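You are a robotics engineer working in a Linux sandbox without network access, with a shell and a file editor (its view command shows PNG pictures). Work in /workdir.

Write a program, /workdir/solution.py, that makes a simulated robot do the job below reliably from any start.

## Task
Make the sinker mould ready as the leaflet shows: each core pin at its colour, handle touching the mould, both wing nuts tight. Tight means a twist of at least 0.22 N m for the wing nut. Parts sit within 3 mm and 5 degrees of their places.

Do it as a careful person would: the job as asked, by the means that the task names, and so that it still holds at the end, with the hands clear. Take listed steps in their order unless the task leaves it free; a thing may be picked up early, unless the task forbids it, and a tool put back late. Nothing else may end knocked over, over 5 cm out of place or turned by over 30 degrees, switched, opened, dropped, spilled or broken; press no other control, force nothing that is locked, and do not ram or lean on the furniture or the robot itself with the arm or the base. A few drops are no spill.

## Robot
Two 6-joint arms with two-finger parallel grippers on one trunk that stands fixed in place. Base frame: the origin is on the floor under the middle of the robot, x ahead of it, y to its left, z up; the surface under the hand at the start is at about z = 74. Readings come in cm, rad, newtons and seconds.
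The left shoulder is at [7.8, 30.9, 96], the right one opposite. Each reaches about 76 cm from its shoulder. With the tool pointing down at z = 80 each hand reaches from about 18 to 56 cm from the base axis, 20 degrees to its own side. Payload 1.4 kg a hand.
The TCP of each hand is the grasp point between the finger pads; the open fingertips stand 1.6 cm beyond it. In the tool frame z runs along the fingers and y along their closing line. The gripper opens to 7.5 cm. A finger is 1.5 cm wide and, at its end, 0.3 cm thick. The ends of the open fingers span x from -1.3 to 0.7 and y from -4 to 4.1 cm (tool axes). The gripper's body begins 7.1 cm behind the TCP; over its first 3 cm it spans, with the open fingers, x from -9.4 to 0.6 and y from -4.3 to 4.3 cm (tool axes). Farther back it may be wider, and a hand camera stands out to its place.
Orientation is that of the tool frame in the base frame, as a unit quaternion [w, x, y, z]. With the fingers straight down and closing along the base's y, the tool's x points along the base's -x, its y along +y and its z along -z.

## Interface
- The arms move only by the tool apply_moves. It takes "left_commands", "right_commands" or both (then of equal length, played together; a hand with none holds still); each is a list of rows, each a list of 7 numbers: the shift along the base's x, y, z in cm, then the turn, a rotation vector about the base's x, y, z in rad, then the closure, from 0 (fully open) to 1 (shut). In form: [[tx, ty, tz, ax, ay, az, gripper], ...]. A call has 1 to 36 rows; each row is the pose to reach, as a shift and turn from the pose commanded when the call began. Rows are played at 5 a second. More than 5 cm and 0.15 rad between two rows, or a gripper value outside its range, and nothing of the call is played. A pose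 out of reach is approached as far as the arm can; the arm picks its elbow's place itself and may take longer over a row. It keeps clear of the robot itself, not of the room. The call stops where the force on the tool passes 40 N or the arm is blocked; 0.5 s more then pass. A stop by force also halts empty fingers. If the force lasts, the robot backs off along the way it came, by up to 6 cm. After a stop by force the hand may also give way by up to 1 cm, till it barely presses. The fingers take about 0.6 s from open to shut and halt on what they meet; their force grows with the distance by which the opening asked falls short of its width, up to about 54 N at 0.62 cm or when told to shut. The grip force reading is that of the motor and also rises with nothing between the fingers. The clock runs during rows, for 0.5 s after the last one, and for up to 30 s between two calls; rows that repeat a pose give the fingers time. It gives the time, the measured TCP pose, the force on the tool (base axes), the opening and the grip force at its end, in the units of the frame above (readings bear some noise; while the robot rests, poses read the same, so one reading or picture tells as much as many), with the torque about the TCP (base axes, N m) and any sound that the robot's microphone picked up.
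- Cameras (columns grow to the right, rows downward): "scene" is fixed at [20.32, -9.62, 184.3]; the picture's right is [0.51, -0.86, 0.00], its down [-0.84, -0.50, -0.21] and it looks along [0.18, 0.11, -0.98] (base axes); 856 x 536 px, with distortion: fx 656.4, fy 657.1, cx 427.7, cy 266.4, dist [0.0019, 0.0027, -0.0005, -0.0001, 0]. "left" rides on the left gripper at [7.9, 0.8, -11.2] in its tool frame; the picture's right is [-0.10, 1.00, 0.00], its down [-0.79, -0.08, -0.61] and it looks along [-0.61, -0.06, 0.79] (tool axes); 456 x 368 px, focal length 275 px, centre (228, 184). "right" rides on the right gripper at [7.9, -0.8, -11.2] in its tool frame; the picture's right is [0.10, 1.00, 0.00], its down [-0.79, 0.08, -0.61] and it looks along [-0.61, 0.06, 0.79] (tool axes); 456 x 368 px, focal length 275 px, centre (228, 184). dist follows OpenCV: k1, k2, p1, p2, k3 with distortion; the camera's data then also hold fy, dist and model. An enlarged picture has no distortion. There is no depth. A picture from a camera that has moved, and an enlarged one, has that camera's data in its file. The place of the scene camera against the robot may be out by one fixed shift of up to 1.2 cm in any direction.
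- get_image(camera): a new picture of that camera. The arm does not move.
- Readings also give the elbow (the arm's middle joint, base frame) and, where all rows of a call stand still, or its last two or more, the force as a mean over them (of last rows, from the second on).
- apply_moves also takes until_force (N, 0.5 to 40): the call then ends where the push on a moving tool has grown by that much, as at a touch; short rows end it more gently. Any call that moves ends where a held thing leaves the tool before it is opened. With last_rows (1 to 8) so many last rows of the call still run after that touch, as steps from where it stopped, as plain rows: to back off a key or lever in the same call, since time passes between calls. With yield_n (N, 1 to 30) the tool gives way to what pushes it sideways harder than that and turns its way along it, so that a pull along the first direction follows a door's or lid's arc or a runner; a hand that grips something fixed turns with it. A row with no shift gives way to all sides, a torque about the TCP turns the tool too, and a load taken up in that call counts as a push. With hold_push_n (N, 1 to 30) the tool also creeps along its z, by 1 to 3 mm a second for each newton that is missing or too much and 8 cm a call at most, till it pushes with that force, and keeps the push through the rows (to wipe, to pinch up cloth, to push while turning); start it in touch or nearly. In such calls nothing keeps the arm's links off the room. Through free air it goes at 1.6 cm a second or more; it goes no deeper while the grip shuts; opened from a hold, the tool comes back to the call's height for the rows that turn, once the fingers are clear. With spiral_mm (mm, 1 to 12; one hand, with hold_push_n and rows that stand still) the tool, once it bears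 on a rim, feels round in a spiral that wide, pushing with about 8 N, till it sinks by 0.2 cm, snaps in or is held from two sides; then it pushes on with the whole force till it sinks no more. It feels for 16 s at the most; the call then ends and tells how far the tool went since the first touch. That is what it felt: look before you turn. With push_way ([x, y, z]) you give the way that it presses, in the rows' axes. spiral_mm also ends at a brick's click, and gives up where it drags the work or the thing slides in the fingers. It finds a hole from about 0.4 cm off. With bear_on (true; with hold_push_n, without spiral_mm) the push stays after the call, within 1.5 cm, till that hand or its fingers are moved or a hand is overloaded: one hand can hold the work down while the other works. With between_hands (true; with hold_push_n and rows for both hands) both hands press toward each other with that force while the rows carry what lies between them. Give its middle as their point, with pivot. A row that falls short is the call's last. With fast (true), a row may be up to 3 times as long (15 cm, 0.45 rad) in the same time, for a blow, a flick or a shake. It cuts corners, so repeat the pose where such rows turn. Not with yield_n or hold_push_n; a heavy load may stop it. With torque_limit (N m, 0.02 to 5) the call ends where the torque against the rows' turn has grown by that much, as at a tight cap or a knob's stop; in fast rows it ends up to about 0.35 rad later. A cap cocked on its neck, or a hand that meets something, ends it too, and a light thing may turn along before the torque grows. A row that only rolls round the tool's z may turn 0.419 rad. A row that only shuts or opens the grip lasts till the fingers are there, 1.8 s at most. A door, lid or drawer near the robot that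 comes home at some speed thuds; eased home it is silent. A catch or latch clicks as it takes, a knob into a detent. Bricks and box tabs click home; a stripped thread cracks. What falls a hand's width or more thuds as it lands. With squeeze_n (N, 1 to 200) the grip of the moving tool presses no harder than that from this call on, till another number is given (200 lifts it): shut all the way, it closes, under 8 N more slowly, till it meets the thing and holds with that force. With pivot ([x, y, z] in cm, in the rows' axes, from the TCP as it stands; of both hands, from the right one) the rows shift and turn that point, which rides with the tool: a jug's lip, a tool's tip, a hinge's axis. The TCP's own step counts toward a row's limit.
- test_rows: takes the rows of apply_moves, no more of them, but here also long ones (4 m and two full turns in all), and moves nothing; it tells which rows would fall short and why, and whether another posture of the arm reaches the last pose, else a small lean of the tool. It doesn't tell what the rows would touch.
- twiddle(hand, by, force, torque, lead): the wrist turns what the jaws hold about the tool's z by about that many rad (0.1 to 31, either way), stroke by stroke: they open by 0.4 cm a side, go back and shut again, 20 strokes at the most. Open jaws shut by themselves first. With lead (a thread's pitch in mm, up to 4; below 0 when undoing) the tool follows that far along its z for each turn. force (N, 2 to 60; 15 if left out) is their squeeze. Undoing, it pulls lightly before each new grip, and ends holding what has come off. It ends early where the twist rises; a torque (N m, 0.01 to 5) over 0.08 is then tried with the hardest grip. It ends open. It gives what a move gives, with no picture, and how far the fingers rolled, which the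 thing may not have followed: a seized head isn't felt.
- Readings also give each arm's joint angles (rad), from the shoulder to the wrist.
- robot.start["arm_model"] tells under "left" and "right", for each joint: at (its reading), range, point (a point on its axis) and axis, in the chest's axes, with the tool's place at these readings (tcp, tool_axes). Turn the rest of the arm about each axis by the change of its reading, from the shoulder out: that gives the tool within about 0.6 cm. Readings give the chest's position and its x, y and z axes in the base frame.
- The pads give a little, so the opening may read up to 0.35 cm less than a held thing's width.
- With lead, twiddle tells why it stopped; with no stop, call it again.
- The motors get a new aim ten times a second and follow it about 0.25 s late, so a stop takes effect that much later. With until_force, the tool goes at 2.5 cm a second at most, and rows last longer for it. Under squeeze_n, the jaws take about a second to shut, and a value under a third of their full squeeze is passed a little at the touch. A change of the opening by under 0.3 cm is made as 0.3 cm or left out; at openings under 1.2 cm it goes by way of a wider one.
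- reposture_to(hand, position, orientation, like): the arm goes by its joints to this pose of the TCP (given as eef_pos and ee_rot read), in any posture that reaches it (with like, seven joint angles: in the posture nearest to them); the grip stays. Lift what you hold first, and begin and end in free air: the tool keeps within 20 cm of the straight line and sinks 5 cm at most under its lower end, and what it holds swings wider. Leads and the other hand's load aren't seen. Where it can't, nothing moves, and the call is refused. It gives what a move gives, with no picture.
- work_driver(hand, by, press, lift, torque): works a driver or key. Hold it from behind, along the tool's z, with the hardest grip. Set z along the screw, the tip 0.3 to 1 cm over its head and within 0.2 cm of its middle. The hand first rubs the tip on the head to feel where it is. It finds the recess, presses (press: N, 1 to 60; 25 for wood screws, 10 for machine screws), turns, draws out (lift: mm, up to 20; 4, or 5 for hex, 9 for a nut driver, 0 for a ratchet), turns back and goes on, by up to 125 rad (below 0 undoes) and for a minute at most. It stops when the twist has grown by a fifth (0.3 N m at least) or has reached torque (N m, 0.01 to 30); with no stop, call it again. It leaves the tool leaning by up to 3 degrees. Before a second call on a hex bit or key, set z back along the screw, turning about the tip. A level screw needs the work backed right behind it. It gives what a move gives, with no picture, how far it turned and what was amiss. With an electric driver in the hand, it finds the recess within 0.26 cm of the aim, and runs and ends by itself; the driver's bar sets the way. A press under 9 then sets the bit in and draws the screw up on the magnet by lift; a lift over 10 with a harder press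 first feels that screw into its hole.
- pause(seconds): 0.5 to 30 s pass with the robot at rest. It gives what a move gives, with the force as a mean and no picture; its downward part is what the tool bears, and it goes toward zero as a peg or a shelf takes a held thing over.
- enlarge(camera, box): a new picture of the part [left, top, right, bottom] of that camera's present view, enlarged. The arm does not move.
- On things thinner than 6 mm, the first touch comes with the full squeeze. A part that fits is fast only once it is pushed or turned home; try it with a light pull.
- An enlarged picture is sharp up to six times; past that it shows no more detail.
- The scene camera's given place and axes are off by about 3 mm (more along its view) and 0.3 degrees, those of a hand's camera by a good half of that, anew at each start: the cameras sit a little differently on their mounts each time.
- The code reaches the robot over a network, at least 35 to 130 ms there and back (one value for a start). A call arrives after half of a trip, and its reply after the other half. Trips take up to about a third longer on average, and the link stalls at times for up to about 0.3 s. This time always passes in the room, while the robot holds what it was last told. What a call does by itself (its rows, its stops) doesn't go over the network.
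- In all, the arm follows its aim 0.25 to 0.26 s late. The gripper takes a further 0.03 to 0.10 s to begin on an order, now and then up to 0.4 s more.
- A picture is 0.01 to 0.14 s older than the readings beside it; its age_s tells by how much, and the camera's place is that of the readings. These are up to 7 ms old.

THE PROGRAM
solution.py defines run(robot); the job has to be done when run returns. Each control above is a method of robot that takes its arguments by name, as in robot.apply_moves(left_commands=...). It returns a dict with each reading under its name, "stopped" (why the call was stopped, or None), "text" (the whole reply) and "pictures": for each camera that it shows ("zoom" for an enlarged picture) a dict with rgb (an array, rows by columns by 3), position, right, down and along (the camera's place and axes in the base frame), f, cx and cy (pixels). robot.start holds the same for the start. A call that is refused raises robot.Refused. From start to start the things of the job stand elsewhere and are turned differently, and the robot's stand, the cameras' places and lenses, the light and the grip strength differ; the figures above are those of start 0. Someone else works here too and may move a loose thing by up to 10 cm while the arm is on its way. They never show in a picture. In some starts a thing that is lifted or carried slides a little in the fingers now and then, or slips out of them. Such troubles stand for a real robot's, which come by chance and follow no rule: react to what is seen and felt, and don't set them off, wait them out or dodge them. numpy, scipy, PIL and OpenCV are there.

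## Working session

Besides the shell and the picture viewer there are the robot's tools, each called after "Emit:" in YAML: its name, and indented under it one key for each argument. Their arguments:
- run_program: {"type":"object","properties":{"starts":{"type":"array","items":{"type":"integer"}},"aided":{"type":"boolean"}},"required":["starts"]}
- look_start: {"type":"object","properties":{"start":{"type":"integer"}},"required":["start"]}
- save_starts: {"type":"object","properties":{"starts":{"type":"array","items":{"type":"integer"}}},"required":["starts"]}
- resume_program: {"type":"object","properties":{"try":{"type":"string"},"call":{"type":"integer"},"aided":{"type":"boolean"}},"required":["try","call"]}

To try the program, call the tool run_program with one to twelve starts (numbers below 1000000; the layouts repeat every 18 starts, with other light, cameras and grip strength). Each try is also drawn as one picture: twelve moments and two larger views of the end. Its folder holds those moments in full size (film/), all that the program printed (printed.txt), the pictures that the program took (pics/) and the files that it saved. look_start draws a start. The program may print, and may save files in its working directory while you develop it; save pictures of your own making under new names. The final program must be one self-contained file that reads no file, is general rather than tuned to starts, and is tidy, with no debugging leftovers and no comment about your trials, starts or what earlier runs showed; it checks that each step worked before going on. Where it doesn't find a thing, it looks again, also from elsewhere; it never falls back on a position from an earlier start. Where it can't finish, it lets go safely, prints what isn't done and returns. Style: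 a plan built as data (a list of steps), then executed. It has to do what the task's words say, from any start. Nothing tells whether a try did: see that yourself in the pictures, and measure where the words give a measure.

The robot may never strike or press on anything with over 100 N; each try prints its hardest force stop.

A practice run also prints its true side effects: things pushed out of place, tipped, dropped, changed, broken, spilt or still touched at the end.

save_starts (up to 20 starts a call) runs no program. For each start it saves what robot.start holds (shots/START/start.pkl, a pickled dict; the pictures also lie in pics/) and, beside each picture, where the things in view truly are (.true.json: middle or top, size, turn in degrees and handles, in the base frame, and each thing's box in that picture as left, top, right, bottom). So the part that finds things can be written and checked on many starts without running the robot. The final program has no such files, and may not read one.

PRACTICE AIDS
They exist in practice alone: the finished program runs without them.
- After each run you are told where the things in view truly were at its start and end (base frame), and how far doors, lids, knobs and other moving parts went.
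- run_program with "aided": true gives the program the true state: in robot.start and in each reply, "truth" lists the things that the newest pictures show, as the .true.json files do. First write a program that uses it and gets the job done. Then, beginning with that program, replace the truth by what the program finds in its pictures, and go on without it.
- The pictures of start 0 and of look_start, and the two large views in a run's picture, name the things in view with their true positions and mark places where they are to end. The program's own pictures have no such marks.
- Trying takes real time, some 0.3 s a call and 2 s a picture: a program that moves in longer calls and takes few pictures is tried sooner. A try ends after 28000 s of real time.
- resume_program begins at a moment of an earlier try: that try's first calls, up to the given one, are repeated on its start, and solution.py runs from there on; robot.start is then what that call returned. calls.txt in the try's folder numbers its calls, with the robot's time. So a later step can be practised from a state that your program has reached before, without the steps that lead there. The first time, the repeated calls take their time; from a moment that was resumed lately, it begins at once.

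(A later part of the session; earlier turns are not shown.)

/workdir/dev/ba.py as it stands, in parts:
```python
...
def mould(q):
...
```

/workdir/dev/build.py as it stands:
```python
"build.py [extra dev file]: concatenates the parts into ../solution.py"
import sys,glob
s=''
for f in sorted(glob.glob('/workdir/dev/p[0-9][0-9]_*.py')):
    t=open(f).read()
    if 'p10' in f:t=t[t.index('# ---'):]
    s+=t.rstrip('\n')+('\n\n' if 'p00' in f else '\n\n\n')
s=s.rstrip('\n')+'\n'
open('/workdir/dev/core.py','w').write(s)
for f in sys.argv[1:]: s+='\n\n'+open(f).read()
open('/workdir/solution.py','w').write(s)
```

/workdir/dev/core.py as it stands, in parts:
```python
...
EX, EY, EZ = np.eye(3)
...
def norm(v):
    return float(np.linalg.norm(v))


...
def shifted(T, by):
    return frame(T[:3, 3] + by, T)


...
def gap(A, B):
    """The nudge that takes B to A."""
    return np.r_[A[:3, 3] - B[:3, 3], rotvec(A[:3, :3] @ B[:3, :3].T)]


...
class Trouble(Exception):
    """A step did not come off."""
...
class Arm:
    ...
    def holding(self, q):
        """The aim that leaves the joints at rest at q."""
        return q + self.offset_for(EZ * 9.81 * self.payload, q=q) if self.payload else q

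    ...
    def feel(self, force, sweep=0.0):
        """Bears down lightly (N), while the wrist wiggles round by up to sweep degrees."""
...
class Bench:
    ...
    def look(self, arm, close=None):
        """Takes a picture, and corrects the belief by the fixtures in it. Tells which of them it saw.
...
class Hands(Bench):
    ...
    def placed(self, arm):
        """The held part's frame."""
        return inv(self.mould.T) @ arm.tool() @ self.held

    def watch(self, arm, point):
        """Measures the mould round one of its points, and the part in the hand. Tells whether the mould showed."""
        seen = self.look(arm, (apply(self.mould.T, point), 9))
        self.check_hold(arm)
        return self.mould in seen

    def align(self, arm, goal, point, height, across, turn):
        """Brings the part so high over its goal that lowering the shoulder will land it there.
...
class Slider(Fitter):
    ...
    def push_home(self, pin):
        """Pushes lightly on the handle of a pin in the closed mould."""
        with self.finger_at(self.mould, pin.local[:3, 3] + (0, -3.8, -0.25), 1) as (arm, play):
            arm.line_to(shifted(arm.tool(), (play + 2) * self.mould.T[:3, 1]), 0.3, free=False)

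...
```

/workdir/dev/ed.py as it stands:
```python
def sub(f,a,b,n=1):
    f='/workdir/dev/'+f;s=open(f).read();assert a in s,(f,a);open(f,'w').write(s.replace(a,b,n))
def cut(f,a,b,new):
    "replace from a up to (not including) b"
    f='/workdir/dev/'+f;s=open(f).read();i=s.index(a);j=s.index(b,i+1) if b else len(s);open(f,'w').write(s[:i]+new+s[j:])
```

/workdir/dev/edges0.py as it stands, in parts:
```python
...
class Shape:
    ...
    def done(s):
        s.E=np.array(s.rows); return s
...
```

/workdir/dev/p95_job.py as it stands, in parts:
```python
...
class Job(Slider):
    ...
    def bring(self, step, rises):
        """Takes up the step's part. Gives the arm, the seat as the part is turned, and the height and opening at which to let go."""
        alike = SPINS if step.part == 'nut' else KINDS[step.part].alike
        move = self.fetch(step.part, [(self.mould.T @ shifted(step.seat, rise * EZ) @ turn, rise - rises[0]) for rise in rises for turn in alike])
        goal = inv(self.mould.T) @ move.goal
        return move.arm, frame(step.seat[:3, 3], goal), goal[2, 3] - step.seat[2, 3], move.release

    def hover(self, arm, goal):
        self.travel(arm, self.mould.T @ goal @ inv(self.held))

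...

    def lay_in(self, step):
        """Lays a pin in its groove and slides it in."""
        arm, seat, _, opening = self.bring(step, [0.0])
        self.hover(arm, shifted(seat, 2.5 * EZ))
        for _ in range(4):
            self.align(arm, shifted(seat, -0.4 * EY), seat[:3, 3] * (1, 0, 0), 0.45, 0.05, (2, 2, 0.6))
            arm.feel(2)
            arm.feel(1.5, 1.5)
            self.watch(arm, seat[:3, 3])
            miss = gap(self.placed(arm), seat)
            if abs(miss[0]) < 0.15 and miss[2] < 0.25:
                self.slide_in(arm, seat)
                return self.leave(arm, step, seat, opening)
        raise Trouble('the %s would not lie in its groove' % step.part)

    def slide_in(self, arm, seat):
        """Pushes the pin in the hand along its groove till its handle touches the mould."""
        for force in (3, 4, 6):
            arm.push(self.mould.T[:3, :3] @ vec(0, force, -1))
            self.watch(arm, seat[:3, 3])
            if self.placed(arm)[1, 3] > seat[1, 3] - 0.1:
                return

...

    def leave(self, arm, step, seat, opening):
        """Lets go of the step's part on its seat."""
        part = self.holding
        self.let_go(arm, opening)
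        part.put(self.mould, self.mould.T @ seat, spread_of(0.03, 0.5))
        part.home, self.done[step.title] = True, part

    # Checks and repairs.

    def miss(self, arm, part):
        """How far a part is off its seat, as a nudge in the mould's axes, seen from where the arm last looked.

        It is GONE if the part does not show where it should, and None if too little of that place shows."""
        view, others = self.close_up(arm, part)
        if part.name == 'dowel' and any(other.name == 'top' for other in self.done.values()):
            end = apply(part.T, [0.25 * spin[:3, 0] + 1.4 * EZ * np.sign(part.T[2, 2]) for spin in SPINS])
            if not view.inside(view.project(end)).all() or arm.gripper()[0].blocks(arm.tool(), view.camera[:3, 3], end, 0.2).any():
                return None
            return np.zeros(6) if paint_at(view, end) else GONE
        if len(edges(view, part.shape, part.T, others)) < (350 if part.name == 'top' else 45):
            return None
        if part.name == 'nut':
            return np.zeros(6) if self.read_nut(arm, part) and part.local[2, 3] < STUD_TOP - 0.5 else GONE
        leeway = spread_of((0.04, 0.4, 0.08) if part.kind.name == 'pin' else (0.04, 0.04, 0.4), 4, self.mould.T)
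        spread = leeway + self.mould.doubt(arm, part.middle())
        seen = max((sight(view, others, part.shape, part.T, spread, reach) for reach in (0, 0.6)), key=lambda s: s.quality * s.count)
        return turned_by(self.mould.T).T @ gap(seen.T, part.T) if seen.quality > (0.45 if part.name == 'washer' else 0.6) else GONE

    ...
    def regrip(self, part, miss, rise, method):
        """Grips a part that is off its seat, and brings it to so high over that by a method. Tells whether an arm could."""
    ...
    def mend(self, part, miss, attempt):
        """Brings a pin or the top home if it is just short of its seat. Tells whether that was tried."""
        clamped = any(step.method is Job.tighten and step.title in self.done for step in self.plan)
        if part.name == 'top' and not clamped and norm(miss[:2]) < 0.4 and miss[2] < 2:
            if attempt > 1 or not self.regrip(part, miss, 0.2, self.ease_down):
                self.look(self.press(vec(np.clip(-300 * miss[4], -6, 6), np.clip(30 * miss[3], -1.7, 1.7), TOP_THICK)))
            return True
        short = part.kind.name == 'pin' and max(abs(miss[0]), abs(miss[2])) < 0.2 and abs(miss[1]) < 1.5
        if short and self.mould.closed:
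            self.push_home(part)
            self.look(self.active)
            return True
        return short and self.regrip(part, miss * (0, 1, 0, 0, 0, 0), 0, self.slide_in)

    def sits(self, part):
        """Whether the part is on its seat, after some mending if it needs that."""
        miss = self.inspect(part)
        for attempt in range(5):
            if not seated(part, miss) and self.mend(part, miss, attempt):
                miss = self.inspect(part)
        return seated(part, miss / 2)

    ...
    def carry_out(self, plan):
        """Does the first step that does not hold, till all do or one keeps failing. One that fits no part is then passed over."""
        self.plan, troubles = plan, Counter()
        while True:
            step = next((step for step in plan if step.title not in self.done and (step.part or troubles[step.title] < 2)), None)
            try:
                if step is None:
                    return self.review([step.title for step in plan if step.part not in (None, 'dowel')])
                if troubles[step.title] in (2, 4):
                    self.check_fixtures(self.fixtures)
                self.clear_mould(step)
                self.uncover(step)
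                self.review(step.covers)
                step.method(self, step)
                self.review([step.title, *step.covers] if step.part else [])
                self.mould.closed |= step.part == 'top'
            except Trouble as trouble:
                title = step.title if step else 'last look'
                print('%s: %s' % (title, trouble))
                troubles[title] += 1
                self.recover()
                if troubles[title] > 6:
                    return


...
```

```bash
cd /workdir/dev; cat > e.py <<'E'
from ed import *
cut('p95_job.py','    def lay_in(self, step):','    def slide_in(','''    def lay_in(self, step):
        """Brings a pin to its groove and lays it in."""
        arm, seat, _, opening = self.bring(step, [0.0])
        self.hover(arm, shifted(seat, 2.5 * EZ))
        self.bed(arm, seat)
        self.leave(arm, step, seat, opening)

    def bed(self, arm, seat):
        """Lowers the pin in the hand into its groove and slides it in."""
        for _ in range(4):
            self.align(arm, shifted(seat, -0.4 * EY), seat[:3, 3] * (1, 0, 0), 0.45, 0.05, (2, 2, 0.6))
            arm.feel(2)
            arm.feel(1.5, 1.5)
            self.watch(arm, seat[:3, 3])
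            miss = gap(self.placed(arm), seat)
            if abs(miss[0]) < 0.15 and miss[2] < 0.25:
                return self.slide_in(arm, seat)
        raise Trouble('the %s would not lie in its groove' % self.holding.name)

''')
sub('p95_job.py','''    # Checks and repairs.

''','''    # Checks and repairs.

    def covered(self):
        """Whether the top lies on the mould, on its seat or not."""
        return any(part.name == 'top' and norm(gap(part.T, self.mould.T)[:2]) < 5 for part in self.parts)

''')
sub('p95_job.py',"if part.name == 'dowel' and any(other.name == 'top' for other in self.done.values()):","if part.name == 'dowel' and self.covered():")
cut('p95_job.py',"        short = part.kind.name == 'pin' and max(",'    def sits(','''        if part.kind.name != 'pin' or abs(miss[1]) > 1.5:
            return False
        aside = max(abs(miss[0]), abs(miss[2]))
        if not self.covered() and aside < 0.6 and (attempt or aside > 0.12):
            return self.regrip(part, miss * (1, 1, 0, 0, 0, 1), 0.45, self.bed)
        if aside < 0.2 and self.mould.closed:
            self.push_home(part)
            self.look(self.active)
            return True
        return aside < 0.2 and self.regrip(part, miss * (0, 1, 0, 0, 0, 0), 0, self.slide_in)

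''')
sub('p95_job.py','if troubles[title] > 6:','if troubles[title] > 9:')
sub('p95_job.py','if troubles[step.title] in (2, 4):','if troubles[step.title] in (2, 4, 7):')
E
python e.py; echo "073_start600/ck642.pkl:330" > resume.txt; python build.py xr.py; sed -n '/def mend/,/def sits/p' p95_job.py
```

```text
    def mend(self, part, miss, attempt):
        """Brings a pin or the top home if it is just short of its seat. Tells whether that was tried."""
        clamped = any(step.method is Job.tighten and step.title in self.done for step in self.plan)
        if part.name == 'top' and not clamped and norm(miss[:2]) < 0.4 and miss[2] < 2:
            if attempt > 1 or not self.regrip(part, miss, 0.2, self.ease_down):
                self.look(self.press(vec(np.clip(-300 * miss[4], -6, 6), np.clip(30 * miss[3], -1.7, 1.7), TOP_THICK)))
            return True
        if part.kind.name != 'pin' or abs(miss[1]) > 1.5:
            return False
        aside = max(abs(miss[0]), abs(miss[2]))
        if not self.covered() and aside < 0.6 and (attempt or aside > 0.12):
            return self.regrip(part, miss * (1, 1, 0, 0, 0, 1), 0.45, self.bed)
        if aside < 0.2 and self.mould.closed:
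            self.push_home(part)
            self.look(self.active)
            return True
        return aside < 0.2 and self.regrip(part, miss * (0, 1, 0, 0, 0, 0), 0, self.slide_in)

    def sits(self, part):
```

Emit:
resume_program:
  try: "073_start600"
  call: 642
  aided: true

```text
start 600: the program ran to its end; ended at 1136 s after 347 calls; force stops 0; side effects: none; picture: runs/076_start600/film.png
truly, at the start (base frame, cm): sinker mould middle [52.8, 0.0, 77.1], turned -89.0 degrees; blue core pin middle [55.4, 32.2, 76.8], turned -86.0 degrees; red core pin middle [55.1, 35.8, 76.8], turned -86.0 degrees; yellow core pin middle [54.9, 39.4, 76.8], turned -86.0 degrees; red core pin middle [56.0, 21.4, 76.8], turned -86.0 degrees; blue core pin middle [55.6, 28.6, 76.8], turned -86.0 degrees; yellow core pin middle [55.8, 25.0, 76.8], turned -86.0 degrees; brass dowel middle [63.7, 34.9, 76.6], turned 94.0 degrees; brass dowel middle [45.0, 42.7, 75.4], turned 4.0 degrees; mould top middle [59.7, -32.2, 76.9], turned -82.0 degrees; thick washer middle [49.4, -23.5, 76.1], turned 98.0 degrees; thick washer middle [50.1, -28.5, 76.1], turned 98.0 degrees; wing nut middle [44.8, -33.5, 75.0], turned 52.0 degrees; wing nut middle [53.9, -38.4, 76.2], turned 130.0 degrees; clamp board middle [55.2, -32.8, 75.2], turned -82.0 degrees; pin board middle [56.8, 30.5, 75.5], turned -86.0 degrees
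truly, at the end (base frame, cm): sinker mould middle [44.7, 0.1, 77.1], turned -91.0 degrees; blue core pin middle [45.4, -4.5, 77.0], turned -91.0 degrees; red core pin middle [45.6, 4.6, 77.0], turned -92.0 degrees; yellow core pin middle [45.4, -7.5, 77.0], turned -91.0 degrees; red core pin middle [45.5, -1.5, 77.0], turned -91.0 degrees; blue core pin middle [45.7, 7.5, 77.0], turned -91.0 degrees; yellow core pin middle [45.6, 1.6, 77.0], turned -91.0 degrees; brass dowel middle [48.2, -9.8, 76.8], turned 48.0 degrees; brass dowel middle [48.6, 9.8, 76.8], turned -12.0 degrees; mould top middle [46.8, 0.0, 77.7], turned -91.0 degrees; thick washer middle [49.4, -23.5, 76.1], turned 98.0 degrees; thick washer middle [46.4, 11.4, 78.6], turned 134.0 degrees; wing nut middle [44.8, -33.5, 75.0], turned 52.0 degrees; clamp board middle [55.2, -32.8, 75.2], turned -82.0 degrees; pin board middle [56.8, 30.5, 75.5], turned -87.0 degrees; leaflet middle [82.4, -3.8, 87.3], turned -79.0 degrees
~~~~~~~~~~~~^^^^^^
  File "solution.py", line 2636, in carry_out
    self.clear_mould(step)
    ~~~~~~~~~~~~~~~~^^^^^^
  File "solution.py", line 2730, in uncover
    if STATE['calls']>END[0]:raise RuntimeError('enough')
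                             ^^^^^^^^^^^^^^^^^^^^^^^^^^^^
RuntimeError: enough

calls 989 real 416 s cpu 11
```

```bash
cd /workdir/dev; N=80 W=170 ./L 076 0 99999 "  (fix|sight)|> pick|UNSETT"
```

```text
[642 221s] CHECKPOINT before top on the mould
[644 222s] < miss dowel None [([-9.77, 1.63, -0.2], 0, 77)] 
[647 223s] < miss dowel [ 0.04 -0.02 -0.08][-2.1  0.9  0.2] [([-9.77, 1.63, -0.2], 0, 77)] 
[648 224s] < miss dowel [ 0.01 -0.02 -0.05][-0.8  1.  -0.2] [([9.84, 1.57, -0.2], 0, 134)] 
[649 224s] < miss blue pin [ 0.04 -0.01  0.04][-0.3  0.2  0.4] [([-7.42, -1.23, 0.0], 0, 0)] 
[650 224s] < miss red pin [ 0.03 -0.02  0.04][-0.7 -0.3  0.4] [([-4.42, -1.18, 0.0], 0, 1)] 
[651 224s] < miss yellow pin [0.01 0.   0.02][-0.3  0.4  0. ] [([-1.52, -1.23, 0.0], 0, 0)] 
[652 225s] < miss red pin [ 0.12 -0.11  0.27][ 2.3  1.2 -1.1] [([1.69, -1.27, 0.3], 4, 0)] 
[655 226s] < miss red pin [ 0.18 -0.06  0.15][ 0.8 -0.6 -0.6] [([1.69, -1.27, 0.3], 4, 0)] 
[658 227s] < miss red pin [ 0.24 -0.05  0.08][ 0.4  0.9 -0.1] [([1.69, -1.27, 0.3], 4, 0)] 
[661 228s] < miss red pin [ 0.17 -0.09  0.22][3.1 0.2 0.2] [([1.69, -1.27, 0.3], 4, 0)] 
[698 242s] < align [ 1.37 -3.09  0.49] z-axis [0.   1.   0.01] F [ 0.5 -0.6  0.1] [([1.39, -1.68, 0.8], 6, -1)] 
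[724 255s] < align [ 1.45 -3.1   0.41] z-axis [-0.    1.   -0.01] F [0.8 1.8 0.4] [([1.49, -1.67, 0.7], 5, 0)] 
[747 266s] < align [ 1.4  -3.07  0.43] z-axis [0. 1. 0.] F [-0.7  0.3 -0.1] [([1.39, -1.58, 0.8], 5, 0)] 
[761 275s] < regrip red pin True [([-4.42, -1.18, 0.0], 0, 1), ([1.19, -1.28, 0.3], 4, 0)] 
[761 275s] < mend True 
[762 275s] < miss red pin [-0.32  0.01  0.05][ 0.9  1.  -0.1] [([1.19, -1.28, 0.3], 4, 0)] 
[765 276s] < miss red pin [-0.28 -0.1   0.27][ 2.3 -1.2  0.2] [([1.19, -1.28, 0.3], 4, 0)] 
[768 278s] < miss red pin [-0.23 -0.05  0.29][ 3.3 -0.  -0.2] [([1.19, -1.28, 0.3], 4, 0)] 
[771 279s] < miss red pin [-0.33 -0.03  0.1 ][-0.  -0.7  0.3] [([1.19, -1.28, 0.3], 4, 0)] 
[800 289s] < align [ 1.39 -3.09  0.29] z-axis [0.   1.   0.03] F [0.1 0.3 0.5] [([1.39, -1.58, 0.5], 2, 0)] 
[814 299s] < regrip red pin True [([-4.42, -1.18, 0.0], 0, 1), ([1.48, -1.17, 0.0], 0, -1)] 
[814 299s] < mend True 
[815 299s] < miss red pin [-0.03 -0.01  0.  ][-1.1  0.3 -1.1] [([1.48, -1.17, 0.0], 0, -1)] 
[816 299s] < miss blue pin [ 0.04 -0.02  0.01][-0.5  0.   1.2] [([4.49, -1.22, 0.0], 4, 1)] 
[817 300s] < miss yellow pin [ 0.03 -0.03  0.03][-1.4  0.9 -0.4] [([7.58, -1.17, 0.0], 0, 0)] 
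[817 300s] < plan_route top [ 59.7 -32.   76.9] tilt 0 yaw -82 right cost 3.5 lean 14 w 5.8 open 7.5 rel 7.2 goal lean 0 goal lean 14 stop None 
[831 307s] < pick w 5.71 held [0.05 0.18 1.96] vs plan [ 0.05  0.01  0.18 -0.02 -0.01 -0.01] 
[843 314s] < align [-0.19  0.13  3.94] z-axis [-0.   -0.01  1.  ] F [ 2.9  2.1 -4.4] [([-0.24, 0.1, 4.7], 0, 0)] 
[849 325s] < engage [ 0.05 -0.08  1.91] z-axis [-0.01  0.02  1.  ] F [ 0.5 -0.1 -2.5] [([0.07, -0.1, 2.6], 1, 0)] 
[853 332s] < sink [ 0.08 -0.05  0.62] z-axis [-0.01  0.03  1.  ] F [-7.  -6.5 -1.6] [([0.17, -0.1, 1.3], 2, 0)] 
[858 334s] < miss top None [([0.06, 0.0, 1.1], 7, 0)] 
[860 336s] < miss top [ 0.05 -0.01  0.31][-6.8  0.2  0.2] [([0.06, 0.0, 1.1], 7, 0)] 
[862 337s] < miss top [-0.01 -0.    0.25][-6.3  0.3 -0. ] [([0.06, 0.0, 1.1], 7, 0)] 
[864 338s] < miss top [ 0.06 -0.02  0.35][-7.3 -0.1 -0.1] [([0.06, 0.0, 1.1], 7, 0)] 
[889 357s] < sink [ 0.26  0.05 -0.14] z-axis [-0.01  0.02  1.  ] F [-6.7 -4.1 -2.7] [([0.06, 0.0, 0.7], 1, 0)] 
[894 359s] < regrip top True [([0.06, 0.0, 0.7], 0, 0)] 
[894 359s] < mend True 
[894 359s] < miss top None [([0.06, 0.0, 0.7], 0, 0)] 
[896 360s] < miss top [0.06 0.01 0.03][0.2 0.2 0.1] [([0.06, 0.0, 0.7], 0, 0)] 
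[897 360s] < miss dowel [0. 0. 0.][0. 0. 0.] [([-9.77, 1.63, -0.2], 0, 79)] 
[898 360s] < miss dowel [0. 0. 0.][0. 0. 0.] [([9.84, 1.57, -0.2], 0, 139)] 
[899 360s] < miss blue pin [-0.   -0.08  0.  ][-1.1 -0.2  0.2] [([-7.42, -1.23, 0.0], 0, 0)] 
[900 361s] < miss red pin [-0.   -0.08  0.01][-1.1  1.   0.6] [([-4.42, -1.28, 0.0], 0, 0)] 
[901 361s] < miss yellow pin [-0.01 -0.1   0.01][-2.4 -0.1  1. ] [([-1.41, -1.32, 0.0], 0, 0)] 
[904 362s] < miss yellow pin [ 0.01 -0.11 -0.02][-2.6  0.4  0.8] [([-1.41, -1.32, 0.0], 0, 0)] 
[907 363s] < miss yellow pin [ 0.01 -0.07 -0.02][ 2.8 -0.2 -2.4] [([-1.41, -1.32, 0.0], 0, 0)] 
[910 365s] < miss yellow pin [ 0.01 -0.14 -0.01][-3.5 -1.4  0.4] [([-1.41, -1.32, 0.0], 0, 0)] 
[936 378s] < regrip yellow pin True [([7.59, -1.27, 0.0], 0, 0), ([-1.52, -1.23, 0.0], 0, 0)] 
[936 378s] < mend True 
[937 378s] < miss yellow pin [ 0.01 -0.09 -0.  ][-2.2  0.3 -0.7] [([-1.52, -1.23, 0.0], 0, 0)] 
[938 378s] < miss red pin [ 0.01 -0.13  0.  ][-1.6 -1.2 -0.9] [([1.49, -1.27, 0.0], 0, 0)] 
[939 379s] < miss blue pin [-0.01 -0.08 -0.01][-0.4 -0.2  0.1] [([4.59, -1.32, 0.0], 0, 0)] 
[940 379s] < miss yellow pin [ 0.01 -0.1   0.01][-1.2  0.3 -0.8] [([7.59, -1.27, 0.0], 0, 0)] 
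[940 379s] CHECKPOINT before clamp board in its place
[940 379s] CHECKPOINT before left washer on its stud
[941 379s] < miss top [ 0.03  0.   -0.01][-0.1  0.   0. ] [([0.06, 0.0, 0.7], 0, 0)] 
[941 380s] < plan_route washer [ 50.2 -28.3  76.1] tilt 0 yaw -82 right cost 1.9 lean 30 w 2.2 open 4.6 rel 3.6 goal lean 0 goal lean 30 stop None 
[958 388s] < pick w 2.18 held [0.26 0.01 1.15] vs plan [ 0.09  0.01 -0.01  0.01  0.   -0.02] 
[975 399s] < align [-11.49  -0.59   3.75] z-axis [-0.  0.  1.] F [5.7 7.  0.3] [([-11.13, -0.49, 3.7], 1, 224)] 
[981 412s] < engage [-11.44  -0.6    2.32] z-axis [-0.01  0.01  1.  ] F [-1.7 -0.3  2. ] [([-11.33, -0.6, 2.3], 1, 225)] 
[987 414s] < miss washer [-0.01 -0.01 -0.  ][-0.6  0.2  0. ] [([-11.33, -0.6, 1.6], 0, 225)] 
[987 414s] < miss top None [([0.06, 0.0, 0.7], 0, 0)] 
[989 416s] < miss top [-0.   -0.    0.01][ 0.3  0.2 -0. ] [([0.06, 0.0, 0.7], 0, 0)] 
[989 416s] CHECKPOINT before right washer on its stud
[989 416s] Traceback (most recent call last):
  File "solution.py", line 2750, in run
    try:_run(robot)
        ~~~~^^^^^^^
  File "solution.py", line 2688, in run
    job.carry_out(plan)
    ~~~~~~~~~~~~~^^^^^^
  File "solution.py", line 2636, in carry_out
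    self.clear_mould(step)
    ~~~~~~~~~~~~~~~~^^^^^^
  File "solution.py", line 2730, in uncover
    if STATE['calls']>END[0]:raise RuntimeError('enough')
                             ^^^^^^^^^^^^^^^^^^^^^^^^^^^^
RuntimeError: enough
```

```bash
cd /workdir/dev; cat > e.py <<'E'
from ed import *
sub('p95_job.py','miss * (1, 1, 0, 0, 0, 1), 0.45, self.bed','miss * (1, 1, 1, 1, 0, 1), 0.45, self.bed')
E
python e.py; python build.py xr.py
```

```text
(no output)
```

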